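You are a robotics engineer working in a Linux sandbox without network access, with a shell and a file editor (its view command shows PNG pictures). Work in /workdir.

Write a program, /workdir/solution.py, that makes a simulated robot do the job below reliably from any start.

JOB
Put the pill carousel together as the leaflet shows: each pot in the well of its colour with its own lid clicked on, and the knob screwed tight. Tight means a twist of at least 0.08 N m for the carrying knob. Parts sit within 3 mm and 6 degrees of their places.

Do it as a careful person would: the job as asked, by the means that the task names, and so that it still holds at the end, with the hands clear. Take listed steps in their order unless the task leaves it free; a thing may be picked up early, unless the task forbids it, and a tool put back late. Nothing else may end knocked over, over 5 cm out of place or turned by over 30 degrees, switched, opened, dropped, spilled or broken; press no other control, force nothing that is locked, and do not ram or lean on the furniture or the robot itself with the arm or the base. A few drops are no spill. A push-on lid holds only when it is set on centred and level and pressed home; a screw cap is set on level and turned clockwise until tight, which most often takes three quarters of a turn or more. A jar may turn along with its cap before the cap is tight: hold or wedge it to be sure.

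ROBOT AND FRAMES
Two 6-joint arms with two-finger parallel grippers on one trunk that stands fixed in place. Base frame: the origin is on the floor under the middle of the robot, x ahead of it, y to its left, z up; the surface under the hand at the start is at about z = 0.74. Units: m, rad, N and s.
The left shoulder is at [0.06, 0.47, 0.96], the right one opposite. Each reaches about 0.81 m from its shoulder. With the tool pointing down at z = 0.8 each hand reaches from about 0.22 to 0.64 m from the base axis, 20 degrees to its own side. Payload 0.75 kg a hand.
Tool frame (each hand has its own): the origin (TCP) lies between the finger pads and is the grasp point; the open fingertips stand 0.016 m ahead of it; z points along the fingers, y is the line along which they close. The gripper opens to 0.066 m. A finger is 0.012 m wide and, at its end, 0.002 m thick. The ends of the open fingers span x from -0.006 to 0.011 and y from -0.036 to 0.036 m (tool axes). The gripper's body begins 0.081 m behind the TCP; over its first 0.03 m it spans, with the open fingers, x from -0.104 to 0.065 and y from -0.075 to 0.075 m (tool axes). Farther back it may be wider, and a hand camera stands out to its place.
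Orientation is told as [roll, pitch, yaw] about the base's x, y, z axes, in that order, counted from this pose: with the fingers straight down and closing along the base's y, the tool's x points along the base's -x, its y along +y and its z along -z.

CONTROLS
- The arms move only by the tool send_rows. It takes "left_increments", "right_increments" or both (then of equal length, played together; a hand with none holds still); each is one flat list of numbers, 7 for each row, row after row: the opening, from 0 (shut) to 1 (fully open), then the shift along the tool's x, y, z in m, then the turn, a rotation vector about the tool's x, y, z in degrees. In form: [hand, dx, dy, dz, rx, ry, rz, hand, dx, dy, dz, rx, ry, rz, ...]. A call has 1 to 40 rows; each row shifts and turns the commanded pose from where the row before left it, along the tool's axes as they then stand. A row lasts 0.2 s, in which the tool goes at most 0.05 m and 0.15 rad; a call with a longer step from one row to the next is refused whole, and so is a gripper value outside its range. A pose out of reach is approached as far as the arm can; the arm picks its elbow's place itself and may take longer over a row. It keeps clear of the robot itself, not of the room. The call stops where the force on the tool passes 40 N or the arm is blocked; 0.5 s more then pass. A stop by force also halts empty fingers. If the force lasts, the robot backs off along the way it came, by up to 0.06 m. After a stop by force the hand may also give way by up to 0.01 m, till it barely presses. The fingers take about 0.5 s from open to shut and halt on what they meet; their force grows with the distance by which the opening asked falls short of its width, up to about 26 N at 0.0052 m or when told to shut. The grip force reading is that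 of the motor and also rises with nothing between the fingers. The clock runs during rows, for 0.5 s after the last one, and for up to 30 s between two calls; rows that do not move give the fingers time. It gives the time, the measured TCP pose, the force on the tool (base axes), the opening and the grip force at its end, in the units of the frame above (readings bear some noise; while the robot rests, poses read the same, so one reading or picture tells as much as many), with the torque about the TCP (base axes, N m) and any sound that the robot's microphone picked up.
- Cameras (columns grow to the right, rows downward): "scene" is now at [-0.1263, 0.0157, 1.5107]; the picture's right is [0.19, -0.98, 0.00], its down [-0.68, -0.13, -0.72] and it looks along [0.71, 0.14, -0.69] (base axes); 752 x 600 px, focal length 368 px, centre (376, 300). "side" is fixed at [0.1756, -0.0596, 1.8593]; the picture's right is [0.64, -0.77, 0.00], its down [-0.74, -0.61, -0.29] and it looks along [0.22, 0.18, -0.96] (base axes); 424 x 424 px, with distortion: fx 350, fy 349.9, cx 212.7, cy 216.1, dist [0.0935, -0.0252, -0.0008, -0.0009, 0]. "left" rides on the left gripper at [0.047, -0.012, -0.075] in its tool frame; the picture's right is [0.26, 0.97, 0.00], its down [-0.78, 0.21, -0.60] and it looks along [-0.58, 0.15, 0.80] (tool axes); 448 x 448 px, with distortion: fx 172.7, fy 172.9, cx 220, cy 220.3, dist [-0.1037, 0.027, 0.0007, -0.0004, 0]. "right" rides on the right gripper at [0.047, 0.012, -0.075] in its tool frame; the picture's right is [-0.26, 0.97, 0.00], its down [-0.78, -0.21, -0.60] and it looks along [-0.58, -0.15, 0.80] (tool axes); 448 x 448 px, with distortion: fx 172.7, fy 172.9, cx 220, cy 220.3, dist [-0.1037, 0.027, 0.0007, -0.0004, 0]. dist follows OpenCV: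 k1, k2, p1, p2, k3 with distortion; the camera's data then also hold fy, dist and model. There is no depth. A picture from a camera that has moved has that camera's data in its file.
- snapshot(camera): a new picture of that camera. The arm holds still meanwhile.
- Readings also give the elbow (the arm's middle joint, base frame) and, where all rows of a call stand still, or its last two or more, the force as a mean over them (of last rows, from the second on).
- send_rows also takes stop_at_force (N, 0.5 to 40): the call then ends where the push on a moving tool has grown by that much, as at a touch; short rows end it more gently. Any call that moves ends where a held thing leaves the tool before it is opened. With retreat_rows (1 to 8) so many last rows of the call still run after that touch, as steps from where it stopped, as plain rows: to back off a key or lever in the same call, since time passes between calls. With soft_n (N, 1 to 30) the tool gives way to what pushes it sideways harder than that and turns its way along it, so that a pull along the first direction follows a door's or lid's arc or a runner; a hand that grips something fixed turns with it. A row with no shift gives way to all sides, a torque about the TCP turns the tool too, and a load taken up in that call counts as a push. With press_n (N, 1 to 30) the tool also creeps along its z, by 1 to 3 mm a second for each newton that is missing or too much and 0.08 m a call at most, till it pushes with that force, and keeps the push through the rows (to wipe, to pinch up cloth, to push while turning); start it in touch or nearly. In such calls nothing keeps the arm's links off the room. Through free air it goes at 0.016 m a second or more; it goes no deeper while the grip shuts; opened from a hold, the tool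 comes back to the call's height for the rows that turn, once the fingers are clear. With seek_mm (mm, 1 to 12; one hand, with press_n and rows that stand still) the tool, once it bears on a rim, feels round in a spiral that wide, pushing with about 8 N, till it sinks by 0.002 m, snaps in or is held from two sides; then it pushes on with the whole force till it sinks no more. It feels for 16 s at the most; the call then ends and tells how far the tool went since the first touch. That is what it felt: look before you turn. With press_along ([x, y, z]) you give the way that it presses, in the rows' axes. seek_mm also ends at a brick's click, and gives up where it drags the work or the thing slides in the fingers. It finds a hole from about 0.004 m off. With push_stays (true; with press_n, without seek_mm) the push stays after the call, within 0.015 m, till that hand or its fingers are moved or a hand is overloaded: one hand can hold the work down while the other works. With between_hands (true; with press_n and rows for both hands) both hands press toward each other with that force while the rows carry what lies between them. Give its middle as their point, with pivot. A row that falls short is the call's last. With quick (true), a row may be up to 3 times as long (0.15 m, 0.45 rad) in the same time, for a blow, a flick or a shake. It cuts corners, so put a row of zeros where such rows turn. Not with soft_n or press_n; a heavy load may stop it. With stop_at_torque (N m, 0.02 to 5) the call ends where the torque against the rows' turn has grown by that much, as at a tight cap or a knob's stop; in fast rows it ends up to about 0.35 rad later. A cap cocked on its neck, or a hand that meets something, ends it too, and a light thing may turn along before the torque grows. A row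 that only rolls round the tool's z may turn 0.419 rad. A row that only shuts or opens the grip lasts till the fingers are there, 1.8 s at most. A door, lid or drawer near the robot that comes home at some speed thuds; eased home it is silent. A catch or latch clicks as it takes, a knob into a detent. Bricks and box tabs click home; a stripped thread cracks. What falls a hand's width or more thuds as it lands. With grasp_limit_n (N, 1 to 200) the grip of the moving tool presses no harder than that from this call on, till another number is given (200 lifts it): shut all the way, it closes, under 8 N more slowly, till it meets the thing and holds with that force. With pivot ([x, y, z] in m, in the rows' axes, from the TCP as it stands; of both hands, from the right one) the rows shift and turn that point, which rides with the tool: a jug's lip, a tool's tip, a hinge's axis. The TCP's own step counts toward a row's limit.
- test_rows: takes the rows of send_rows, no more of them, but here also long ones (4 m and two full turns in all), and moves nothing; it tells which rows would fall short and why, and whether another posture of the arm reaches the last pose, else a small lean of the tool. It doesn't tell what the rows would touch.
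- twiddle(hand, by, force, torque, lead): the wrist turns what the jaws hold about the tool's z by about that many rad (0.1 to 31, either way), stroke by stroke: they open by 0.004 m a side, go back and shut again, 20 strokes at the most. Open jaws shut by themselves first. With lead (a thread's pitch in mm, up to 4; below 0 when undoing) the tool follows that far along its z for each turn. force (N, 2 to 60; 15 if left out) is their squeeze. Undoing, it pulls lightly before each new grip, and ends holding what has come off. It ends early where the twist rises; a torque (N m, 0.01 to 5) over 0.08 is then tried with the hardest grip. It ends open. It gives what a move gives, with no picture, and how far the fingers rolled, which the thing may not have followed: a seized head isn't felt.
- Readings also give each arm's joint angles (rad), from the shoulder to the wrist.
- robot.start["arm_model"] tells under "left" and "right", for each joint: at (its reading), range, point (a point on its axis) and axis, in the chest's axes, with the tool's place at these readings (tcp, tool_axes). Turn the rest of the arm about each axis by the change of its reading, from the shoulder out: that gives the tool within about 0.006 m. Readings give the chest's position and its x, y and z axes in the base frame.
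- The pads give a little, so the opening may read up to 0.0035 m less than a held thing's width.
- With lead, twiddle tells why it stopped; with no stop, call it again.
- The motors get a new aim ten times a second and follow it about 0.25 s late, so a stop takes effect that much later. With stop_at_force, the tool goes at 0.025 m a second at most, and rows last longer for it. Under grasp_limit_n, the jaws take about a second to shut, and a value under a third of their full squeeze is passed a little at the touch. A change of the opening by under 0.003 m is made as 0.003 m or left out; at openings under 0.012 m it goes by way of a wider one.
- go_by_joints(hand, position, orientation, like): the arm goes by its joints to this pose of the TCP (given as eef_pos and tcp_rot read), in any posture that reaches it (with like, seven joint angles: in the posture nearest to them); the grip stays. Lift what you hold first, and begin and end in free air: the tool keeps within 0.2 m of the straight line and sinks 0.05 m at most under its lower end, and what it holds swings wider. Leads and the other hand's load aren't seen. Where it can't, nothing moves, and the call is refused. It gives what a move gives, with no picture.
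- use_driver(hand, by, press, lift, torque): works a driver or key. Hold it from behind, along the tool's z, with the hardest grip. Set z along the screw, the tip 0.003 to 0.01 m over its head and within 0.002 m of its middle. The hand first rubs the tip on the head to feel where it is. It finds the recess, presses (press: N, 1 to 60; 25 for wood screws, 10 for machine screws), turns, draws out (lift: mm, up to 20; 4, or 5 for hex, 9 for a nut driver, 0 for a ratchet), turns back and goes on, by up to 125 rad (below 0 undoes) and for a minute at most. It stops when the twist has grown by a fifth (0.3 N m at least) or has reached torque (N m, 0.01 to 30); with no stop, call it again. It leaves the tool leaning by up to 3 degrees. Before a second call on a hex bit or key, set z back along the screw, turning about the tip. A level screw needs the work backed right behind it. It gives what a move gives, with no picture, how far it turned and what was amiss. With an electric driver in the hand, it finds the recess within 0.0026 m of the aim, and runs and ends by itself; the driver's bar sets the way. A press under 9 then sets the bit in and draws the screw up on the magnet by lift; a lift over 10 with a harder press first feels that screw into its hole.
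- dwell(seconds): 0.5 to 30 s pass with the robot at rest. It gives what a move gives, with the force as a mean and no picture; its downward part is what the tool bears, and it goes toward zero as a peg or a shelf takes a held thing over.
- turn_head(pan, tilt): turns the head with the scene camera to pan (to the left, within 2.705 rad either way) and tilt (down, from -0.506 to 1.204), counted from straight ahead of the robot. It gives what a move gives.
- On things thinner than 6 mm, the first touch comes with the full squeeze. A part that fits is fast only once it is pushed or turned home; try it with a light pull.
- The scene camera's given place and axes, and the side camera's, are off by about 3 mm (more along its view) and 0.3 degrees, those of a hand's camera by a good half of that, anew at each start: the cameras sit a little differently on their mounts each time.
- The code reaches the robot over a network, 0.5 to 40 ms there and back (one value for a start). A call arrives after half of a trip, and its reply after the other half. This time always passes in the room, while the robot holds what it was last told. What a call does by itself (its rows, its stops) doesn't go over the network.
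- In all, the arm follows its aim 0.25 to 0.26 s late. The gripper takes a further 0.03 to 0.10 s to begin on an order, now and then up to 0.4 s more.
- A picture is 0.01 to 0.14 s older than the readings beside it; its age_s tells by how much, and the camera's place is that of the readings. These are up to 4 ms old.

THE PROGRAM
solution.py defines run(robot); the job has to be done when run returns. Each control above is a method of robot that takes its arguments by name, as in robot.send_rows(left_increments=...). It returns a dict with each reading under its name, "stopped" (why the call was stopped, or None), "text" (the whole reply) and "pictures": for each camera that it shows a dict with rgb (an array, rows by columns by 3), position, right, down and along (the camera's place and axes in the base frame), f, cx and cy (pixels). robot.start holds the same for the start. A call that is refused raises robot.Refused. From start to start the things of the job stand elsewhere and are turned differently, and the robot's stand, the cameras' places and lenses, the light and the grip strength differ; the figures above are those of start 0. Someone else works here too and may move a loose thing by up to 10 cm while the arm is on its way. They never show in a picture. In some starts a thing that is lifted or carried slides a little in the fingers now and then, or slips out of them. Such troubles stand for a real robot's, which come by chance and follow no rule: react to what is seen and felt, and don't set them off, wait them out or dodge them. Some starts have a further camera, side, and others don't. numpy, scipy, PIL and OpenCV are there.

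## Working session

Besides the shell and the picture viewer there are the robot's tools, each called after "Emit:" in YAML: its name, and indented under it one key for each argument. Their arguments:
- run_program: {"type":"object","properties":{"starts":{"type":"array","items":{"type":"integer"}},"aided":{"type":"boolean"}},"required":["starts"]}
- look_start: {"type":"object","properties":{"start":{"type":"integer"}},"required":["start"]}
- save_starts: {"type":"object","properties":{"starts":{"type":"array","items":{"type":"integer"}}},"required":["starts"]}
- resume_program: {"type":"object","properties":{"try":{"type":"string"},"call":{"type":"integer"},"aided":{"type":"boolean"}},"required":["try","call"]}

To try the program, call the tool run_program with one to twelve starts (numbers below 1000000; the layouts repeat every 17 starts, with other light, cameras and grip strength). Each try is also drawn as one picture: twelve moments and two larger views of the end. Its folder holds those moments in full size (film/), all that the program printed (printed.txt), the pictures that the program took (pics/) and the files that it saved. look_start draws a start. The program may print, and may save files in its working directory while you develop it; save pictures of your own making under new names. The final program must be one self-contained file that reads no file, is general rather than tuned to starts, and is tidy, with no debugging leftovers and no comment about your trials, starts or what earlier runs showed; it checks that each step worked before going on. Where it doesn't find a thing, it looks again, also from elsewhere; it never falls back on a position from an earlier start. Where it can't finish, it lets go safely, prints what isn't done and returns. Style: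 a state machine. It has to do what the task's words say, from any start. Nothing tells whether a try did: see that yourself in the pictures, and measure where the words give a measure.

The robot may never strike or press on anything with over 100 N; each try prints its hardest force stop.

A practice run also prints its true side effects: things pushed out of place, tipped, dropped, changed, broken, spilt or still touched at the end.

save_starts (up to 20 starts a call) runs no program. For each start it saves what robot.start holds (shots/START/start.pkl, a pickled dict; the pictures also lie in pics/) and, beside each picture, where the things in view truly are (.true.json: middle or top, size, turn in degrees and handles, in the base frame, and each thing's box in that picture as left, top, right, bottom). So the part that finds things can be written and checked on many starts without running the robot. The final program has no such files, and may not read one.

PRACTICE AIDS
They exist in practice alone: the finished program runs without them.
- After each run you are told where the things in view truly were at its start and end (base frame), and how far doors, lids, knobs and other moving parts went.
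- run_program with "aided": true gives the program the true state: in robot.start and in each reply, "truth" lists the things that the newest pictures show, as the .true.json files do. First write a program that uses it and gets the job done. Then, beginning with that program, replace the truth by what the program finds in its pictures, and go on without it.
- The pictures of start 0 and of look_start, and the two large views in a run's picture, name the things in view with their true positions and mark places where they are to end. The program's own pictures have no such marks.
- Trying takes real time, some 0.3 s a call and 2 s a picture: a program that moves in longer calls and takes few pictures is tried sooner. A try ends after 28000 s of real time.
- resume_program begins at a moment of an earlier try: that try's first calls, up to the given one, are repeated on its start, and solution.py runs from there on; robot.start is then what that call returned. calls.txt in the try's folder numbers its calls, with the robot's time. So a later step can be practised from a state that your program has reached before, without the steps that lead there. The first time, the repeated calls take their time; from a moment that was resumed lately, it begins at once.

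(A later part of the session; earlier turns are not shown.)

```bash
cd /workdir; cat src/a_base.py src/b_parts.py src/e_arm.py
```

```text
import itertools
from collections import namedtuple

import cv2
import numpy as np
from scipy.optimize import least_squares
from scipy.spatial.transform import Rotation

# ---------------------------------------------------------------- geometry

UP = np.array([0.0, 0.0, 1.0])
FINGERS_DOWN = np.diag([-1.0, 1.0, -1.0])


def turn(vector):
    return Rotation.from_rotvec(vector).as_matrix()


def turn_vector(R):
    return Rotation.from_matrix(R).as_rotvec()


def about_y(a):
    c, s = np.cos(a), np.sin(a)
    return np.array([[c, 0, s], [0, 1, 0], [-s, 0, c]])


def about_z(a):
    c, s = np.cos(a), np.sin(a)
    return np.array([[c, -s, 0], [s, c, 0], [0, 0, 1]])


def pose(R=np.eye(3), p=(0, 0, 0)):
    T = np.eye(4)
    T[:3, :3], T[:3, 3] = R, p
    return T


def inverse(T):
    return pose(T[:3, :3].T, -T[:3, :3].T @ T[:3, 3])


def apply(T, points):
    return np.asarray(points) @ T[:3, :3].T + T[:3, 3]


def shifted(T, by):
    return pose(T[:3, :3], T[:3, 3] + by)


def between(A, B, share):
    R = turn(share * turn_vector(B[:3, :3] @ A[:3, :3].T)) @ A[:3, :3]
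    return pose(R, A[:3, 3] + share * (B[:3, 3] - A[:3, 3]))


def swung(T, centre, angle):
    """T turned about the upright axis through centre."""
    c = np.array([centre[0], centre[1], 0.0])
    return pose(about_z(angle), c) @ pose(p=-c) @ T


def length(v):
    return np.linalg.norm(v, axis=-1)


def bearing(v):
    return np.arctan2(v[1], v[0])


def heading(angle):
    return np.stack([np.cos(angle), np.sin(angle), np.zeros_like(angle)], -1)


def wrapped(angle):
    return (angle + np.pi) % (2 * np.pi) - np.pi


def slant(T):
    """The angle between a pose's z and the vertical."""
    return np.arccos(np.clip(T[2, 2], -1, 1))


def aimed(yaw, lean):
    """Tool axes: fingers down, their tips leaning forward toward yaw."""
    return about_z(yaw) @ about_y(-lean) @ FINGERS_DOWN


class Setback(Exception):
    """A step did not work out; it may be tried again."""


class Stopped(Setback):
    """The robot cut a move short."""


class Moved(Setback):
    """A part was found a little away from the place that the plan was made for."""
# ---------------------------------------------------------------- the kit

TABLE = 0.74
Tube = namedtuple("Tube", "paint r z0 z1 bore x y", defaults=(0.0, 0.0, 0.0))
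Part = namedtuple("Part", "paint r height grip_r grip_z")  # grip_z: how high above its base the fingertips stay

COLOURS = ("green", "yellow", "orange", "red", "pink", "purple", "blue")  # the leaflet's order, anticlockwise
WELL_STEP = 2 * np.pi / len(COLOURS)
WELL_CIRCLE, WELL_RIM, PLATE, LID_SEAT = 0.067, 0.0128, 0.0045, 0.0262
FOOT_RIM, HUB, BORE, SPINDLE, SPINDLE_TIP, THREAD, PITCH = 0.0117, 0.015, 0.0046, 0.004, 0.131, 0.012, 0.00125

PARTS = {  # in the leaflet's order
    "foot": Part("steel", 0.08, 0.016, SPINDLE, 0.075),
    "ring": Part("black", 0.0275, 0.008, 0.0275, 0.001),
    "turntable": Part("white", 0.098, 0.028, HUB, 0.01),
    **{c + " pot": Part(c, 0.021, 0.0333, 0.0208, 0.018) for c in COLOURS},
    **{c + " lid": Part(c, 0.0245, 0.0115, 0.0245, 0.0035) for c in COLOURS},
    "long column": Part("steel", 0.0129, 0.04, 0.0129, 0.022),
    "dish": Part("white", 0.029, 0.014, 0.029, 0.003),
    "short column": Part("steel", 0.0099, 0.012, 0.0099, 0.0028),
    "knob": Part("teal", 0.0173, 0.0165, 0.0173, 0.003),
}
WELL = Part("white", 0.0255, WELL_RIM - PLATE, 0.0255, 0.003)  # an empty well, as a handle on the turntable
STACK = ("foot", "ring", "turntable", "long column", "dish", "short column", "knob")


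def well(colour):
    """A well's middle on the turntable's plate."""
    return WELL_CIRCLE * heading(WELL_STEP * COLOURS.index(colour)) + PLATE * UP


def seat(name):
    """Where a part's base belongs, in the frame of the foot turned along with the turntable."""
    if name in STACK:
        return sum(PARTS[under].height for under in STACK[:STACK.index(name)]) * UP
    return seat("turntable") + well(PARTS[name].paint) + name.endswith("lid") * LID_SEAT * UP


def shape(name, loose=True):
    """A part as tubes along z, standing on its origin. Walls that mirror their surroundings have no paint to go by."""
    paint, r, height = PARTS[name][:3]
    hole = [Tube("hole", BORE, height, height + 1e-4)] if loose and name in STACK[1:-1] else []
    if name == "foot":
        return [Tube(paint, r, 0, FOOT_RIM), Tube("mirror", SPINDLE, FOOT_RIM, SPINDLE_TIP - THREAD),
                Tube("thread", SPINDLE, SPINDLE_TIP - THREAD, SPINDLE_TIP)]
    if name == "ring":
        return [Tube("mirror", r, 0, height - 0.001), Tube(paint, r, height - 0.001, height), *hole]
    if name == "turntable":
        rims = [Tube(c, 0.0255, PLATE, WELL_RIM, 0.0219, *well(c)[:2]) for c in COLOURS]
        return [Tube(paint, r, 0, PLATE), Tube(paint, HUB, PLATE, height), *rims, *hole]
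    return [Tube(paint, r, 0, height), *hole]


def moved(tubes, by):
    return [t._replace(x=t.x + by[0], y=t.y + by[1], z0=t.z0 + by[2], z1=t.z1 + by[2]) for t in tubes]


def placed(tubes, T):
    """Tubes set upright at the pose T."""
    spots = apply(T, [(t.x, t.y, 0) for t in tubes])
    return [t._replace(x=x, y=y, z0=t.z0 + T[2, 3], z1=t.z1 + T[2, 3]) for t, (x, y, _) in zip(tubes, spots)]


# ---------------------------------------------------------------- the arms

SHOULDER = {"left": np.array([0.06, 0.47, 0.96]), "right": np.array([0.06, -0.47, 0.96])}
UPPER_ARM, BEND, FOREARM, HAND = np.hypot(0.3, 0.06), np.arctan2(0.06, 0.3), 0.3, 0.1997
JOINT_RANGE = np.array([(-2.6, 2.6), (-1.7, 1.215), (0.6, 2.9), (-2.0, 2.0), (0.2, 2.1), (-2.9, 2.9)])
STIFFNESS = np.array([150.0, 250.0, 200.0, 40.0, 40.0, 10.0])  # N m / rad
OPEN, TIP, PAD = 0.066, 0.016, 0.003  # the widest gap; the fingertips' z and the pads' x in the tool frame
# The left hand as its own camera sees it: one finger's corners, and four edges of the open fingers.
FINGER = 1e-3 * np.array([(-2, -1, 17), (9, -1, 17), (-2, 3, 17), (9, 3, 17), (-24, 4, -56), (33, -1, -53), (33, 12, -53),
                          (25, 26, -50), (18, 18, -22), (-24, 26, -56), (14, 45, -66), (-12, 45, -66)])
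FINGER_EDGES = 1e-3 * np.array([[(-1.1, -32.6, 16.7), (-26.8, -40.3, -35.3)], [(17.5, -45.8, -20.3), (8.3, -35.1, 16.7)],
                                [(-22.8, 39.8, -35.3), (-2.8, 33.8, 16.7)], [(7.5, 36.3, 16.7), (16.1, 50.5, -20.3)]])
CAMERA = np.array([0.047, -0.0125, -0.0745])


def tool_pose(side, q):
    column = about_z(q[0])
    forearm = column @ about_y(q[1] + q[2])
    R = forearm @ about_z(q[3]) @ about_y(q[4]) @ about_z(q[5])
    elbow = SHOULDER[side] + column @ about_y(q[1] + BEND)[:, 2] * UPPER_ARM
    return pose(R, elbow + forearm[:, 2] * FOREARM + R[:, 2] * HAND)


def joint_angles(side, T):
    """The elbow-up posture for a pose; a stretched arm if it is too far."""
    wrist = T[:3, 3] - T[:3, 2] * HAND - SHOULDER[side]
    far, out = length(wrist), length(wrist[:2])
    upper = np.arctan2(out, wrist[2]) - np.arccos(min(1, (UPPER_ARM ** 2 + far ** 2 - FOREARM ** 2) / (2 * UPPER_ARM * far)))
    fore = np.arctan2(out - UPPER_ARM * np.sin(upper), wrist[2] - UPPER_ARM * np.cos(upper))
    M = (about_z(bearing(wrist)) @ about_y(fore)).T @ T[:3, :3]
    return np.array([bearing(wrist), upper - BEND, fore - upper + BEND, np.arctan2(M[1, 2], M[0, 2]),
                     np.arccos(np.clip(M[2, 2], -1, 1)), np.arctan2(M[2, 1], -M[2, 0])])


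def difference(A, B):
    """The shift and the turn that take pose A to pose B."""
    return np.r_[B[:3, 3] - A[:3, 3], turn_vector(B[:3, :3] @ A[:3, :3].T)]


def jacobian(side, q):
    T = tool_pose(side, q)
    return np.column_stack([difference(T, tool_pose(side, q + step)) for step in 1e-6 * np.eye(6)]) * 1e6


def lag(q, way):
    """How far each joint stays behind its command, by weight and friction, when it turns the given way."""
    lean = (about_y(q[1] + q[2]) @ about_z(q[3]) @ about_y(q[4]))[0, 2]
    lever = 1.5 * UPPER_ARM * np.sin(q[1] + BEND) + FOREARM * np.sin(q[1] + q[2]) + 0.15 * lean
    sag, friction = np.array([[0, -33 * lever, -7, 0, -0.5 - 9 * lean, 0], [2.7, 4 + 16 * lever, 10, 2.5, 5, 3]])
    return 1e-3 * (sag + friction * way)


def eased(count):
    return 0.5 - 0.5 * np.cos(np.pi * np.arange(1, count + 1) / count)


class Arm:
    """One arm. Poses are true ones: the joints' readings with their measured offsets added."""

    def __init__(self, robot, side):
        self.robot, self.side = robot, side
        self.mirror = np.array([1, 1 if side == "left" else -1, 1])
        self.offsets, self.way, self.trim = np.zeros(6), np.zeros(6), np.zeros((3, 6))
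        self.snaps = 0
        self.read(robot.start)
        self.opening, self.aim, self.cast = OPEN, self.angles, None
        self.mount = inverse(self.T) @ View(robot.start["pictures"][side]).T
        self.mount[:3, 3] = CAMERA * self.mirror

    def read(self, reply):
        R = Rotation.from_euler("xyz", reply[self.side + "_tcp_rot"]).as_matrix() @ FINGERS_DOWN
        self.angles = joint_angles(self.side, pose(R, reply[self.side + "_eef_pos"]))
        self.gap, self.force = reply[self.side + "_finger_gap"], np.array(reply[self.side + "_wrist_force"])
        self.twist, self.reply = reply[self.side + "_moment"][2], reply
        self.snaps += "snap" in reply.get("text", "")

    @property
    def q(self):
        return self.angles + self.offsets

    @property
    def T(self):
        return tool_pose(self.side, self.q)

    def reaches(self, T):
        q = joint_angles(self.side, T) - self.offsets
        return bool(np.all((q > JOINT_RANGE[:, 0]) & (q < JOINT_RANGE[:, 1])))

    def regain(self):
        """Give the arm a known command again, where it stands, after a call that was cut short."""
        self.way = np.zeros(6)
        self.aim = self.angles + lag(self.q, self.way)
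        T = tool_pose(self.side, self.aim)
        try:
            self.read(self.robot.go_by_joints(
                hand=self.side, position=T[:3, 3].tolist(), like=list(self.reply[self.side + "_joint angles"]),
                orientation=Rotation.from_matrix(T[:3, :3] @ FINGERS_DOWN).as_euler("xyz").tolist()))
        except self.robot.Refused:
            self.aim = self.angles

    def play(self, aims, **options):
        """Send joint commands, one to a row; too long a step is cut into several rows."""
        rows, last = [], tool_pose(self.side, self.aim)
        for aim in aims:
            T, rolling = tool_pose(self.side, aim), np.array_equal(aim[:5], self.aim[:5])
            step = difference(last, T)
            count = 1 + int(max(length(step[:3]) / 0.048, length(step[3:]) / (0.41 if rolling else 0.145)))
            for goal in [between(last, T, (k + 1) / count) for k in range(count)]:
                step = inverse(last) @ goal
                rows.append([self.opening / OPEN, *step[:3, 3], *np.degrees(turn_vector(step[:3, :3]))])
                last = goal
            self.aim = aim
        for k in range(0, len(rows), 40):
            self.read(self.robot.send_rows(**{self.side + "_increments": np.ravel(rows[k:k + 40]).tolist()}, **options))
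            why = self.reply["stopped"] or "out of reach" in self.reply["text"] and "out of reach"
            if why:
                self.regain()
                raise Stopped(f"the {self.side} arm: {why}")

    def follow(self, path, push=None, free=True, friction=0.9):
        """Go through these joint angles. A push is a force to put on what the hand meets."""
        aims, aim, last, moving = [], self.aim, self.q, np.full(6, push is not None or not free)
        for q in path:
            turning = abs(q - last) > 0.0012
            self.way, last = np.where(turning, np.sign(q - last), self.way), np.where(turning, q, last)
            moving |= turning
            which = (self.way.astype(int) + 1, np.arange(6))
            aim = np.where(moving, q - self.offsets + lag(q, friction * self.way) + self.trim[which], aim)
            aims.append(aim if push is None else aim + jacobian(self.side, q)[:3].T @ push / STIFFNESS)
        self.play(aims + aims[-1:])
        if free and push is None:
            self.trim[which] = np.clip(self.trim[which] + 0.35 * moving * (path[-1] - self.q), -0.008, 0.008)

    def line(self, A, B, step):
        """Joint angles along a straight way that starts and ends gently."""
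        change = difference(A, B)
        count = 1 + int(np.pi / 2 * max(length(change[:3]) / step, length(change[3:]) / (4 * step)))
        return [joint_angles(self.side, between(A, B, share)) for share in eased(count)]

    def arc(self, A, B):
        """Joint angles along the way on which all joints turn evenly."""
        a, b = joint_angles(self.side, A), joint_angles(self.side, B)
        change = difference(A, B)
        count = 1 + int(np.pi / 2 * max(length(change[:3]) / 0.04, length(change[3:]) / 0.14, abs(b - a).max() / 0.2))
        return [a + share * (b - a) for share in eased(count)]

    def move(self, T, step=0.015, **options):
        self.follow(self.line(self.T, T, step), **options)

    def settle(self, T, within, height=0.0012):
        """Close in on a pose; the wrist, which is the finest, takes up the last bit sideways."""
        weights, allowed = np.array([1, 1, 0, 0.01, 0.01, 0.03]), np.array([within, within, height, 0.012, 0.012, 0.02])
        for _ in range(3):
            miss = difference(self.T, T)
            if np.all(abs(miss) < allowed):
                return
            J = jacobian(self.side, self.q)[:, 3:]
            wrist = np.linalg.lstsq(J * weights[:, None], miss * weights, rcond=None)[0]
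            enough = np.all(abs(miss - J @ wrist) < 0.9 * allowed)
            self.follow([self.q + np.r_[0, 0, 0, wrist] if enough else joint_angles(self.side, T)], friction=0.7)

    def press(self, force, rows=3, **options):
        """Push straight down with this force."""
        down = jacobian(self.side, self.angles)[:3] @ np.linalg.solve(jacobian(self.side, self.q), np.r_[-UP, 0, 0, 0])
        along = down @ tool_pose(self.side, self.aim)[:3, :3] / length(down)
        self.read(self.robot.send_rows(**{self.side + "_increments": [self.opening / OPEN, 0, 0, 0, 0, 0, 0] * rows},
                                       press_n=force, press_along=along.tolist(), **options))
        self.regain()

    def roll(self, q, end, step, **options):
        """Roll the hand to the angle end, with the other joints at q. Rolling shakes off their friction."""
        self.way, rest = np.zeros(6), (q - self.offsets + lag(q, 0) + self.trim[1])[:5]
        angles = np.linspace(self.aim[5], end, 2 + int(abs(end - self.aim[5]) / step))
        self.play([np.r_[rest, angle] for angle in angles], **options)

    def grip(self, gap):
        self.opening = min(gap, OPEN)
        self.play([self.aim] * 3)

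    def look(self):
        """A picture from the hand, with the fingers left out of it."""
        view = View(self.robot.snapshot(camera=self.side)["pictures"][self.side], self.T @ self.mount)
        for sign in (-1, 1):
            corners = apply(inverse(self.mount), (FINGER + (0, self.gap / 2, 0)) * (1, sign, 1))
            hull = cv2.convexHull(np.float32(corners[:, :2] / np.maximum(corners[:, 2:], 0.004)))[:, 0]
            rim = np.linspace(hull, np.roll(hull, -1, 0), 12, axis=1).reshape(-1, 2).clip(-1.7, 1.7)
            cv2.fillPoly(view.hidden, [np.int32(view.pixels(apply(view.T, np.c_[rim, np.ones(len(rim))])).round())], 1)
        view.hidden[385:] = 1
        view.hidden = cv2.dilate(view.hidden, np.ones((9, 9), np.uint8))
        return view.balance(self.cast)
```

```bash
cd /workdir; cat src/i_hands.py
```

```text
# ---------------------------------------------------------------- what a hand can do

ROLL = 2.75  # how far the wrist rolls either way
TIGHT = 0.25  # N m: the twist asked for, with a margin for the wrist's own friction
PARK = (0.24, -0.5, 1.03)
SURVEY_POSES = ((0.54, 0.35, 0.92, 0.45, 0), (0.44, 0.5, 0.92, 0.1, 0.8), (0.42, 0.7, 0.92, 0, -0.7),
                (0.56, 0.85, 0.93, 0.35, -0.4), (0.52, 1.05, 0.93, 0, 0.3))
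SEARCH_POSES = ((0.56, 0.2, 0.95, 0.4), (0.6, 0.55, 0.95, 0.45), (0.6, 0.85, 0.95, 0.45), (0.42, 0.95, 0.95, 0.1),
                (0.32, 0.45, 0.95, 0.1), (0.32, -0.2, 0.95, 0.1))


class Bench(Layout):
    """One hand works at a time, while the other is parked."""

    def __init__(self, robot):
        super().__init__([Arm(robot, side) for side in SHOULDER])
        self.robot, self.hand = robot, None
        self.held = self.in_hand = self.lean = self.knob = self.gaze = self.measured_by = None
        self.head_error, self.mirages = np.eye(4), []

    # -- getting about

    def cross(self, arm, goal):
        """Up, across as low as is safe, and down."""
        obstacles, points, start = self.obstacles(), hand_points(max(arm.gap, arm.opening)), arm.T
        if self.held and arm is self.hand:
            rim = PARTS[self.held].r * heading(np.arange(0, 2 * np.pi, 0.008 / PARTS[self.held].r))
            points = np.vstack([points, apply(self.in_hand, np.vstack([rim, rim * 0.7, rim * 0.35]))])
        for z in np.arange(min(start[2, 3], goal[2, 3]), 1.1, 0.01):
            A, B = raised(arm, start, z), raised(arm, goal, z)
            a, b = joint_angles(arm.side, A), joint_angles(arm.side, B)
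            way = (arm_points(arm.side, q, points) for q in np.linspace(a, b, 3 + int(abs(b - a).max() / 0.03)))
            if all(p[:, 2].min() > TABLE + 0.044 and clearance(p, obstacles) > 0.014 for p in way):
                break
        arm.follow(arm.line(start, A, 0.025) + arm.arc(A, B) + arm.line(B, goal, 0.025))

    def park(self, arm):
        T = around(arm.side, *PARK)
        if length(arm.T[:3, 3] - T[:3, 3]) > 0.05:
            self.cross(arm, T)

    def travel(self, arm, goal):
        for other in self.arms:
            if other is not arm:
                self.park(other)
        self.hand = arm
        self.cross(arm, goal)

    # -- looking

    def head_view(self, pan=0.0, tilt=0.9):
        if self.gaze != (pan, tilt):
            self.robot.turn_head(pan=pan, tilt=tilt)
            self.gaze = pan, tilt
        view = View(self.robot.snapshot(camera="scene")["pictures"]["scene"])
        view.T = self.head_error @ view.T
        return view.balance()

    def missing(self):
        return [name for name in PARTS if name not in self.at and name not in self.fitted[1:] and name != self.held]

    def search(self, view, within=np.inf):
        """Add the missing parts that a picture shows."""
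        allowed = self.table & view.sees(GRID) & (length(GRID - view.eye) < within)
        for spot in self.mirages:
            allowed &= length(GRID - spot) > 0.015
        self.at.update(find_parts(view, self.missing(), allowed, self.tubes()))

    def find_carousel(self, view, others=(), **leeways):
        """Match the carousel to a picture; if that goes badly, try the turntable at other angles."""
        fits = []
        for angle in sorted(np.arange(-7, 7) * WELL_STEP / 2, key=abs) if "turntable" in self.fitted else [0]:
            fits.append(fit(view, swung(self.at["foot"], self.centre, angle), self.carousel(), others,
                            spin=0.1 if "turntable" in self.fitted else 1e-4, **leeways))
            if fits[-1].quality > 0.6:
                break
        return max(fits, key=lambda found: found.quality)

    def from_afar(self, view):
        found = self.find_carousel(view, slide=0.02, rise=1e-5, search=50)
        say("carousel from the head %.2f" % found.quality, difference(self.at["foot"], found.T) * 1e3)
        return found

    def survey(self):
        """Find the carousel and all loose parts anew, from the head."""
        for arm in self.arms:
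            self.park(arm)
        view, before, self.measured_by = self.head_view(), self.at, None
        if len(self.fitted) > 1:
            found = self.from_afar(view)
            self.at = {"foot": found.T if found.quality > 0.45 else before["foot"]}
        else:
            self.at = {}
        if self.table is None:
            table, bare = table_top(view)
            self.table, self.at = table, find_parts(view, list(PARTS), table)
            self.fixtures = fixtures(table, bare, self.tubes())
        self.search(view)
        for name, T in before.items():  # a hand's measure is better than the head's, and the head does not see everywhere
            if name not in self.at or name not in self.fitted and length(self.at[name][:3, 3] - T[:3, 3]) < 0.01:
                self.at[name] = T
            else:
                say("  new place", name, difference(T, self.at[name]) * 1e3)
        for pan, tilt in ((0.3, 1.0), (-0.3, 0.8)):
            if self.missing():
                self.search(self.head_view(pan, tilt))
        return view

    def glance(self):
        """Make sure from the head that nobody has moved the carousel."""
        found = self.from_afar(self.head_view())
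        if found.quality > 0.55 and length(found.T[:3, 3] - self.centre) > 0.02:
            self.at["foot"] = found.T
            raise Moved("the foot has moved")

    def search_by_hand(self):
        """Look over the table with the hands' cameras for what the head cannot see."""
        for arm, where in itertools.product(self.arms, SEARCH_POSES):
            if self.missing():
                self.travel(arm, around(arm.side, *where))
                self.search(arm.look(), within=0.35)

    def measure_arms(self, head):
        shots, given = [], head.T
        for arm in self.arms:
            for where in SURVEY_POSES:
                self.travel(arm, around(arm.side, *where))
                shots.append((arm, arm.angles, arm.look()))
            views = [view for owner, _, view in shots if owner is arm]
            arm.cast = np.median([view.cast for view in views], 0)
            place_hand_camera(arm, views)
        calibrate(head, shots, self.at)
        self.head_error = head.T @ inverse(given) @ self.head_error

    def bodies(self, but):
        """Everything else that may hide a part, as poses with tubes."""
        near = [(T, self.carousel() if name == "foot" else shape(name)) for name, T in self.at.items()
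                if name != but and length(T[:3, 3] - self.hand.T[:3, 3]) < 0.25]
        return near + ([(self.hand.T @ self.in_hand, shape(self.held))] if self.held not in (None, but) else [])

    def locate(self, view, name):
        """Correct a part's place from a hand's picture."""
        leeways = dict(tilt=0.003, slide=0.02, rise=0.002 if PARTS[name].r > 0.015 else 0.0005, search=24)
        if name == "foot":
            found, self.measured_by = self.find_carousel(view, self.bodies(name), **leeways), self.hand
        else:
            guess = shifted(self.at[name], (TABLE - self.at[name][2, 3]) * UP)
            found = fit(view, guess, shape(name), self.bodies(name), spin=0.1 if name == "turntable" else 1e-4, **leeways)
        note("locate", name=name, guess=self.at[name], T=found.T, fitted=list(self.fitted), cam=view.T, others=[(T, [tuple(t) for t in ts]) for T, ts in self.bodies(name)], side=self.hand.side, gap=self.hand.gap)
        say("locate", name, "q %.2f" % found.quality, difference(self.at[name], found.T) * 1e3, "z %.4f" % found.T[2, 3])
        if found.quality < 0.45 or abs(found.T[2, 3] - TABLE) > 0.006:
            if name != "foot":
                self.mirages = self.mirages[-2:] + [self.at.pop(name)[:3, 3]]
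            raise Setback(f"the {name} is not where it was")
        self.at[name] = pose(about_z(bearing(found.T[:2, 0])), np.r_[found.T[:2, 3], max(found.T[2, 3], TABLE - 0.0018)])

    def check_hold(self, view, first=False):
        """Measure how the held part sits in the fingers, and whether it has slid down in them."""
        arm, tubes = self.hand, shape(self.held)
        T = arm.T @ self.in_hand
        kept = fit(view, T, tubes, spin=0.05, slide=0.002 if first else 1e-5, rise=0.001 if first else 1e-5, search=6 * first)
        slid = max((fit(view, shifted(T, -drop * UP), tubes, spin=0.05, slide=0.001, rise=0.005) for drop in (0.003, 0.008)),
                   key=lambda found: found.quality)
        note("hold", name=self.held, guess=T, T=kept.T, cam=view.T, tool=arm.T, side=arm.side, gap=arm.gap, first=first)
        say("in hand", self.held, "q %.2f" % kept.quality, difference(T, kept.T)[:3] * 1e3, "slid q %.2f" % slid.quality, difference(T, slid.T) * 1e3, truth_of(self.held))
        doubt = -0.05 if length(kept.T[:3, 3] - T[:3, 3]) > 0.0035 else 0.2
        if slid.quality > max(0.55, kept.quality + doubt):
            say("!! SLID")
            self.in_hand = inverse(arm.T) @ slid.T
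        elif first and kept.quality > 0.45:
            self.in_hand = inverse(arm.T) @ kept.T

    def seated(self, view, name):
        """Whether the picture shows a part at its place on the carousel."""
        T, rest = self.at["foot"] @ pose(p=seat(name)), [(self.at["foot"], self.carousel(but=name))]
        found = fit(view, T, shape(name, loose=False), rest, tilt=0.02, slide=0.002, rise=0.003, search=6)
        say("seated", name, "q %.2f" % found.quality, difference(T, found.T) * 1e3, truth_of(name), truth_of("turntable"))
        return found.quality > 0.5 and length(found.T[:3, 3] - T[:3, 3]) < 0.011

    def look_over(self, arm, name):
        """Take an empty hand over a part's place on the carousel, and measure the carousel from there."""
        spot = apply(self.at["foot"], seat(name) * (1, 1, 0) + (SPINDLE_TIP + 0.015) * UP)
        arm.opening = OPEN
        self.travel(arm, raised(arm, hold(PARTS[name], spot, bearing(spot - SHOULDER[arm.side]), 0.2), 0))
        view = arm.look()
        self.locate(view, "foot")
        return view

    # -- taking and leaving

    def grips(self, part):
        return -0.005 < self.hand.gap - 2 * part.grip_r < 0.003

    def close_on(self, stance, name, part, offset=(0, 0, 0), gap=None):
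        """Grip a loose part, or a part of the carousel at an offset from the foot."""
        arm, rise = stance.arm, part.height - part.grip_z
        T = hold(part, apply(self.at[name], offset), stance.yaw, stance.lean)
        arm.opening = gap or wide(part)
        self.travel(arm, raised(arm, T, T[2, 3] + rise + 0.028))
        self.locate(arm.look(), name)
        T, planned = hold(part, apply(self.at[name], offset), stance.yaw, stance.lean), T
        if length(T[:3, 3] - planned[:3, 3]) > 0.012:
            raise Moved(f"the {name} has moved")
        above = raised(arm, T, T[2, 3] + rise + 0.004)
        self.shunned.append(T)
        if arm.opening < 2 * part.grip_r + 0.014:
            arm.move(above)
            arm.settle(above, 0.0015)
            arm.move(T, 0.012)
        else:
            arm.follow(arm.line(arm.T, above, 0.015) + arm.line(above, T, 0.012))
        arm.settle(T, 0.0015)
        say("grasp miss", difference(arm.T, T) * 1e3)
        arm.grip(0)
        if not self.grips(part):
            raise Setback(f"the fingers did not close on the {name}")
        self.shunned.pop()
        arm.snaps = 0

    def pick(self, stance, name):
        arm = stance.arm
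        self.close_on(stance, name, PARTS[name])
        self.held, self.in_hand, self.lean = name, inverse(arm.T) @ self.at.pop(name), stance.lean
        self.in_hand[1, 3] = 0
        arm.move(raised(arm, arm.T, arm.T[2, 3] + 0.02))
        self.check_hold(arm.look(), first=True)

    def retake(self, stance, name):
        """Grip a lid or the knob that sits on the carousel, a little above its place."""
        arm, part, offset = stance.arm, PARTS[name], seat(name) + (0.004 if name == "knob" else 0.002) * UP
        self.close_on(stance, "foot", part, offset, wide(part) if name == "knob" else narrow(part) + 0.002)
        self.held, self.in_hand, self.lean = name, inverse(arm.T) @ self.at["foot"] @ pose(p=offset), stance.lean

    def tool_for(self, spot, yaw):
        """The tool's pose that has the held part upright with its base at spot."""
        T = pose(p=spot) @ inverse(self.in_hand)
        return swung(T, spot, yaw - bearing(T[:2, 1]) + np.pi / 2)

    def base(self):
        """Where the held part's base is."""
        return (self.hand.T @ self.in_hand)[:3, 3]

    def let_go(self, gap, rise):
        self.hand.grip(gap)
        self.held = None
        self.hand.move(raised(self.hand, self.hand.T, self.hand.T[2, 3] + rise), 0.02)

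    def set_down(self, spot, yaw):
        arm, name, T = self.hand, self.held, self.tool_for(spot, yaw)
        self.travel(arm, raised(arm, T, T[2, 3] + 0.02))
        self.check_hold(arm.look())
        arm.move(self.tool_for(spot + 0.0005 * UP, yaw), 0.012, free=False)
        self.at[name] = pose(about_z(bearing((arm.T @ self.in_hand)[:2, 0])), np.r_[self.base()[:2], TABLE])
        self.let_go(wide(PARTS[name]), PARTS[name].height + 0.02)

    # -- the carousel

    def drag_foot(self, stance, spot):
        """The foot is too heavy to lift: pull it along by its spindle."""
        arm, way, spindle = stance.arm, spot - self.centre, self.spindle()
        self.close_on(stance, "foot", spindle, gap=0.04)
        turned = bearing(spot - SHOULDER[arm.side]) - bearing(self.centre - SHOULDER[arm.side])
        arm.move(hold(spindle, spot, stance.yaw + turned, stance.lean), 0.008, push=5 * UP + 3 * way / length(way))
        arm.regain()
        self.at["foot"] = pose(about_z(turned) @ self.at["foot"][:3, :3], np.r_[apply(arm.T, (PAD, 0, TIP))[:2], TABLE])
        self.let_go(0.04, SPINDLE_TIP - spindle.grip_z + 0.02)
        self.locate(arm.look(), "foot")

    def swing(self, angle):
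        """Take the turntable round by what the hand grips on it."""
        arm, shares = self.hand, eased(2 + int(abs(angle) / 0.09))
        arm.follow([joint_angles(arm.side, swung(arm.T, self.centre, share * angle)) for share in shares], free=False)
        self.at["foot"] = swung(self.at["foot"], self.centre, angle)

    def dial(self, stance, part, offset, angle):
        self.close_on(stance, "foot", part, offset, narrow(part) + 0.002)
        self.swing(angle)
        self.let_go(narrow(part), 0.045)
        self.locate(stance.arm.look(), "foot")

    def put_in(self, spot, yaw, clear, depth):
        """From a little above spot go down past it by depth; if the held part bears there, feel for the way in."""
        arm = self.hand
        arm.move(self.tool_for(spot + clear * UP, yaw), 0.012)
        arm.settle(self.tool_for(spot + clear * UP, yaw), 0.0007)
        say("hover", (self.base() - spot) @ about_z(yaw) * 1e3)
        arm.move(self.tool_for(spot - depth * UP, yaw), 0.005, free=False)
        say("down", (self.base() - spot) @ about_z(yaw) * 1e3, arm.force)
        if spot[2] - self.base()[2] < 0.003:
            arm.press(3, seek_mm=5)
            say("sought", (self.base() - spot) @ about_z(yaw) * 1e3, truth_of(self.held), truth_of("foot"))
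        if spot[2] - self.base()[2] < 0.003:
            raise Setback(f"the {self.held} did not go in")

    def thread_on(self):
        """Put the held part's hole over the spindle's tip."""
        arm = self.hand
        stance = self.to_fit(arm, self.held, self.lean)
        yaw = stance.yaw if stance else bearing(self.centre - SHOULDER[arm.side])
        self.travel(arm, self.tool_for(self.centre + (SPINDLE_TIP + 0.015) * UP, yaw))
        view = arm.look()
        self.check_hold(view)
        if self.held != "turntable":
            self.locate(view, "foot")
        self.put_in(self.centre + SPINDLE_TIP * UP, yaw, 0.0035, 0.008 if self.held == "knob" else 0.0095)

    def slide_down(self):
        """Lower a threaded-on part as far as the spindle leaves room for the hand."""
        arm, name, obstacles = self.hand, self.held, posts(placed(self.carousel(), self.at["foot"]))
        T, left = arm.T, self.base()[2] - self.centre[2] - seat(name)[2]
        while left > 0.001 and arm.reaches(shifted(T, -0.002 * UP)) and clearance(apply(T, BODY), obstacles) > 0.004:
            T, left = shifted(T, -0.002 * UP), left - 0.002
        arm.move(T, 0.012, free=False)
        say("released above seat", self.base()[2] - self.centre[2] - seat(name)[2], difference(arm.T, T) * 1e3, arm.force)
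        if name == "turntable":
            self.at["foot"] = pose(about_z(bearing((arm.T @ self.in_hand)[:2, 0])), self.centre)

    def set_in_well(self):
        """Put the held pot into its well, or the held lid over its pot's rim."""
        arm, name = self.hand, self.held
        spot = apply(self.at["foot"], seat(name))
        self.travel(arm, self.tool_for(spot + 0.042 * UP, bearing(self.centre - spot)))
        view = arm.look()
        self.check_hold(view)
        self.locate(view, "foot")
        spot = apply(self.at["foot"], seat(name))
        self.put_in(spot + 0.008 * UP, bearing(self.centre - spot), 0.0035, 0.009)

    def press_lid(self):
        """Press the gripped lid ever harder. True once it has been heard to click."""
        for force in (14, 20, 27):
            if not self.hand.snaps:
                self.hand.press(force, rows=4)
                say("pressed", force, self.hand.snaps)
        return self.hand.snaps > 0

    def over_knob(self, xy):
        """The joint angles that have the fingers round the knob, with the hand's axis at xy."""
        yaw = bearing(self.centre - SHOULDER[self.hand.side])
        return joint_angles(self.hand.side, hold(PARTS["knob"], np.r_[xy[:2], self.knob[2] - 0.001], yaw, 0))

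    def turn_knob(self):
        """Turn the knob clockwise as far as the wrist goes, warily when it is nearly home. True once it is tight."""
        arm, resists = self.hand, False
        q = self.over_knob(arm.T[:3, 3])
        for _ in range(30):
            if not self.grips(PARTS["knob"]) or arm.angles[5] > ROLL + (0.1 if resists else -0.1):
                break
            start, free = arm.angles[5], 2 * np.pi * (self.knob[2] - self.centre[2] - seat("knob")[2] - 0.0025) / PITCH
            try:
                if resists:
                    arm.roll(q, arm.aim[5] + 0.05, 0.03)
                    if arm.twist > TIGHT:
                        say("tight", arm.twist, (self.knob - self.centre) * 1e3)
                        return True
                else:
                    arm.roll(q, min(ROLL, start + max(free, 0.6)), 0.2 if free > 0.6 else 0.08, stop_at_torque=0.2)
                resists = arm.twist > TIGHT / 2
            except Stopped:
                resists = True
            self.knob = self.knob - PITCH * (arm.angles[5] - start) / (2 * np.pi) * UP
            say("rolled %.2f" % arm.angles[5], arm.twist, arm.gap, "free %.1f" % free)
        return False

    def regrip_knob(self):
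        """Roll the open hand back, centre it on the knob by a picture, and grip again."""
        arm, q = self.hand, self.over_knob(self.hand.T[:3, 3])
        arm.grip(wide(PARTS["knob"]))
        arm.roll(q, -ROLL, 0.4)
        arm.trim[1, :5] += 0.5 * (q - arm.q)[:5]
        found = fit(arm.look(), pose(p=self.knob), shape("knob"), rise=0.002, search=14)
        say("knob q %.2f" % found.quality, (found.T[:3, 3] - self.centre) * 1e3, truth_of("turntable"))
        if found.quality < 0.45:
            raise Setback("the knob is not seen on the spindle")
        self.knob = found.T[:3, 3]
        self.at["foot"] = pose(self.at["foot"][:3, :3], np.r_[self.knob[:2], self.centre[2]])
        arm.settle(tool_pose(arm.side, np.r_[self.over_knob(self.knob)[:5], arm.q[5]]), 0.001, height=0.0025)
        arm.grip(0)
```

```bash
cd /workdir; cat src/j_job.py src/dev.py exp/full.py
```

```text
# ---------------------------------------------------------------- the job, as a state machine

UNSEEN = ("ring", "long column", "short column")  # grey on grey once they are on: checked by touch and by the knob's height


class Job:
    """Each state is a method that does one step and returns the next state."""

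    def __init__(self, robot):
        self.bench, self.troubles = Bench(robot), (Setback, robot.Refused)
        self.measured, self.tidied_for = False, np.zeros(3)
        self.name = self.stance = self.site = self.turning = self.errand = None
        self.unfastened = None  # a lid or the knob that is at its place, but not yet fast
        self.steps, self.setbacks, self.tries, self.shifted = 0, 0, 0, []  # since a part was last fitted

    def run(self):
        state = self.start
        while state:
            self.steps += 1
            if self.steps > 70 or self.setbacks > 8:
                state = self.stop
            try:
                say("===", state.__name__, self.name)
                state = state()
            except self.troubles as why:
                print("Setback:", why)
                say("!! Setback", why)
                self.setbacks += 1
                state = None if state == self.stop else self.plan if isinstance(why, Moved) else self.recover
        self.report()

    def to_do(self):
        return [name for name in PARTS if name not in self.bench.fitted]

    # -- finding out

    def start(self):
        for arm in self.bench.arms:
            arm.regain()
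        return self.survey

    def survey(self):
        bench = self.bench
        head = bench.survey()
        if not self.measured:
            bench.measure_arms(head)
            self.measured = True
            return self.survey
        return self.search if bench.missing() else self.plan

    def search(self):
        """Look from close by for what the head does not see."""
        bench = self.bench
        say("missing", bench.missing())
        if self.errand == self.fit and self.name in bench.missing() and self.name not in UNSEEN and self.at_its_place():
            self.count_in()
        bench.search_by_hand()
        if {"foot", *self.to_do()[:1]} & set(bench.missing()):
            bench.mirages = []
            raise Setback("not found: " + ", ".join(bench.missing()))
        return self.plan

    def at_its_place(self):
        return self.bench.seated(self.bench.look_over(self.bench.hand, self.name), self.name)

    # -- deciding

    def plan(self):
        bench, to_do = self.bench, self.to_do()
        dump_state(bench, self.name)
        if self.unfastened:
            return self.retake
        if not to_do:
            return self.stop
        self.site, blocking = bench.foot_place()
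        if bench.held:
            return self.park_part
        if to_do[0] not in bench.at:
            return self.survey
        if blocking:
            return self.shift(blocking)
        if length(self.site - bench.centre) > 0:
            return self.drag_foot
        if length(self.site - self.tidied_for) > 0.025:
            cramped = [name for name in to_do if name in bench.at and name not in STACK[:3] and name not in self.shifted
                       and not bench.handy(name, bench.at[name][:3, 3], self.site) and bench.to_shift(name, self.site)]
            if cramped:
                return self.shift(cramped)
            self.tidied_for = self.site
        self.site, self.name = None, to_do[0]
        self.stance = bench.direct(self.name)
        if not self.stance:
            return self.shift([self.name])
        self.turning = self.name not in STACK and bench.wanted_turn(self.stance.arm, self.name, self.stance.lean)
        self.errand = self.fit
        if self.name == "turntable" and bench.measured_by is not self.stance.arm:
            return self.measure_foot
        return self.dial if self.turning else self.pick

    def shift(self, names):
        """Plan to park one of these parts elsewhere, or else what lies next to it."""
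        bench = self.bench
        away = {name: length(T[:3, 3] - bench.at[names[0]][:3, 3]) - PARTS[name].r for name, T in bench.at.items()}
        neighbours = [name for name in sorted(away, key=away.get) if away[name] < 0.12 and name not in ("foot", *names, *self.shifted)]
        for self.name in names + neighbours:
            self.stance = bench.to_shift(self.name, self.site)
            if self.stance:
                self.errand = self.park_part
                return self.pick
        bench.shunned = []
        bench.at.pop(names[0])
        raise Setback(f"the {names[0]} is out of reach")

    # -- doing

    def drag_foot(self):
        stance = self.bench.to_drag(self.site)
        if not stance:
            raise Setback("the foot is out of reach")
        self.bench.drag_foot(stance, self.site)
        return self.plan

    def measure_foot(self):
        """The turntable, once picked up, hides the foot from the hand's camera."""
        self.bench.look_over(self.stance.arm, self.name)
        return self.plan

    def dial(self):
        self.bench.dial(*self.bench.to_dial(self.turning))
        return self.plan

    def pick(self):
        self.tries = 0
        say("stance", self.stance.arm.side, "lean %.1f cost %.1f" % (self.stance.lean, self.stance.cost))
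        self.bench.pick(self.stance, self.name)
        return self.errand

    def park_part(self):
        bench = self.bench
        place = (bench.to_park(bench.hand, bench.held, bench.lean, self.site)
                 or bench.to_park(bench.hand, bench.held, bench.lean, anywhere=True))
        if not place:
            raise Setback(f"there is no room to set the {bench.held} down")
        bench.set_down(place[0], place[1].yaw)
        self.shifted.append(self.name)
        return self.survey if self.errand == self.fit else self.plan

    def fit(self):
        bench = self.bench
        bench.glance()
        if self.name in STACK:
            bench.thread_on()
            return self.start_screwing if self.name == "knob" else self.lower
        bench.set_in_well()
        return self.click if self.name.endswith("lid") else self.turn_on

    def count_in(self):
        """Note that the part in question is at its place."""
        bench = self.bench
        if self.name not in bench.fitted:
            bench.fitted.append(self.name)
        if self.name == "knob" or self.name.endswith("lid") and not bench.hand.snaps:
            self.unfastened = self.name

    def lower(self):
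        self.count_in()
        self.bench.slide_down()
        return self.release

    def click(self):
        if not self.bench.press_lid():
            raise Setback(f"the {self.name} did not click on")
        return self.turn_on

    def start_screwing(self):
        bench = self.bench
        self.count_in()
        bench.held, bench.knob = None, bench.base()
        bench.hand.trim[1] = (bench.hand.trim[0] + bench.hand.trim[2]) / 2
        return self.screw

    def screw(self):
        bench = self.bench
        if not bench.turn_knob():
            return self.regrip
        if bench.knob[2] - bench.centre[2] > seat("knob")[2] + 0.0045:
            raise Setback("the knob is stuck above its place")
        self.unfastened = None
        return self.release

    def regrip(self):
        self.bench.regrip_knob()
        return self.screw

    def turn_on(self):
        """While the hand is still at the turntable, bring the next well round."""
        bench = self.bench
        self.count_in()
        bench.held, following = None, self.to_do()[0]
        stance = following not in STACK and following in bench.at and bench.direct(following)
        angle = stance and bench.wanted_turn(stance.arm, following, stance.lean)
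        if angle and bench.to_swing(bench.hand, PARTS[self.name], seat(self.name), bench.lean, angle):
            bench.swing(angle)
        return self.release

    def release(self):
        bench, part = self.bench, PARTS[self.name]
        if self.name in STACK:
            bench.let_go(wide(part), bench.centre[2] + SPINDLE_TIP + 0.015 - bench.base()[2])
        else:
            bench.let_go(narrow(part), 0.045)
        return self.check

    def check(self):
        bench = self.bench
        view = bench.hand.look()
        bench.locate(view, "foot")
        if self.name not in UNSEEN and not bench.seated(view, self.name) and not self.at_its_place():
            bench.fitted.remove(self.name)
            raise Setback(f"the {self.name} is not at its place")
        self.steps, self.setbacks, self.shifted, bench.shunned = 0, 0, [], []
        return self.plan

    # -- when something has gone wrong

    def recover(self):
        bench = self.bench
        if bench.held and bench.held.endswith("lid") and bench.hand.snaps:
            self.count_in()
        if bench.held and bench.held not in bench.fitted and bench.grips(PARTS[bench.held]):
            self.tries += 1
            return self.errand if self.tries < 3 else self.plan
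        if bench.hand:
            bench.let_go(max(bench.hand.opening, bench.hand.gap + 0.008), 0.03)
        return self.start

    def retake(self):
        """Grip the unfastened lid or knob where it sits."""
        bench, self.name = self.bench, self.unfastened
        stance = bench.to_retake(self.name)
        if not stance:
            bench.shunned = []
            raise Setback(f"the {self.name} is out of reach")
        bench.fitted.remove(self.name)
        self.unfastened, self.errand, self.tries = None, self.fit, 0
        bench.retake(stance, self.name)
        return self.start_screwing if self.name == "knob" else self.click

    def stop(self):
        bench = self.bench
        if bench.held and bench.held not in bench.fitted:
            self.park_part()
        elif bench.hand and bench.hand.opening == 0:
            bench.let_go(bench.hand.gap + 0.008, 0.03)
        for arm in bench.arms:
            bench.park(arm)

    def report(self):
        undone = [f"fastening the {self.unfastened}"] * bool(self.unfastened) + self.to_do()
        print("Not done: " + ", ".join(undone) if undone else "The carousel is put together.")


def run(robot):
    Job(robot).run()
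# ---- DEV ONLY
import pickle, time, traceback
np.set_printoptions(suppress=True, linewidth=220, precision=2)
LOG = []
_out = open("dev.txt", "w")
def say(*a):
    print("[%.1f]" % _now[0], *a, file=_out, flush=True)
_now = [0.0]; CAP = 1500; _t0 = time.time()
def note(tag, **k): LOG.append((tag, k))
class Tap:
    def __init__(s, robot):
        s._r = robot; s.start = robot.start; s.Refused = robot.Refused; s.truth = {}
        LOG.append(("start", dict(reply=robot.start))); s._take(robot.start)
    def _take(s, r):
        if "t" in r: _now[0] = r["t"]
        tr = r.get("truth") or []
        for t in (tr.get("things", []) if isinstance(tr, dict) else tr): s.truth[t["name"]] = t
    def __getattr__(s, name):
        f = getattr(s._r, name)
        def call(**k):
            if _now[0] > CAP or len(LOG) > 2500 or time.time() - _t0 > 4800: raise RuntimeError("dev cap")
            r = f(**k); LOG.append((name, dict(args=k, reply=r))); s._take(r)
            extra = [l for l in r["text"].split("\n") if l and not l.startswith(("t:", "left_", "right_", "chest", "head pan", "left joints", "right joints"))]
            if name != "snapshot" and (extra or r.get("stopped")): say("   >>", name, r.get("stopped"), extra)
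            return r
        return call
_tap = [None]
def truth_of(name):
    n = {"foot": "carousel foot", "ring": "glide ring", "turntable": "carousel turntable", "dish": "dose dish"}.get(name, name.replace(" pot", " pill pot").replace(" lid", " pot lid"))
    t = _tap[0].truth.get(n)
    return "T%s/%s/%s" % (t["centre"], t["tilt"], t["yaw"]) if t else ""
def dev_run(robot, body):
    tap = _tap[0] = Tap(robot)
    try: body(tap)
    except Exception:
        say(traceback.format_exc()); print(traceback.format_exc()[-600:])
    finally:
        pickle.dump(LOG, open("log.pkl", "wb"))
def dump_state(b, tag):
    import copy
    d = {k: v for k, v in b.__dict__.items() if k not in ("robot", "arms", "hand", "measured_by")}
    d["arms"] = [{k: v for k, v in a.__dict__.items() if k not in ("robot", "reply")} for a in b.arms]
    d["fixtures"] = [tuple(t) for t in d["fixtures"]]
    d["hand"] = b.arms.index(b.hand) if getattr(b, "hand", None) else None
    n = len([1 for t, k in LOG if "args" in k]) + _base[0]
    pickle.dump(d, open(f"state_{n:04d}.pkl", "wb")); say("STATE", n, tag)
_base = [0]
def load_state(b, path):
    d = pickle.load(open(path, "rb")); _base[0] = int(path[-8:-4])
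    for a, s in zip(b.arms, d.pop("arms")): a.__dict__.update(s)
    h = d.pop("hand"); b.hand = None if h is None else b.arms[h]
    b.__dict__.update(d); b.fixtures = [Tube(*t) for t in b.fixtures]
def resumed(robot, path):
    job = Job.__new__(Job); b = job.bench = Bench.__new__(Bench); b.robot = robot
    b.arms = [Arm.__new__(Arm), Arm.__new__(Arm)]
    load_state(b, path)
    for a in b.arms: a.robot = robot; a.reply = robot.start
    job.measured, job.setbacks, job.failed_fits, job.steps = True, 0, 0, 0; job.tidied_for = b.centre if len(b.fitted) > 1 else np.zeros(3); b.knob = None
    job.name = job.stance = job.site = job.turning = job.errand = None
    job.start = job.plan
    return job
def run(robot): dev_run(robot, lambda r: Job(r).run())
```

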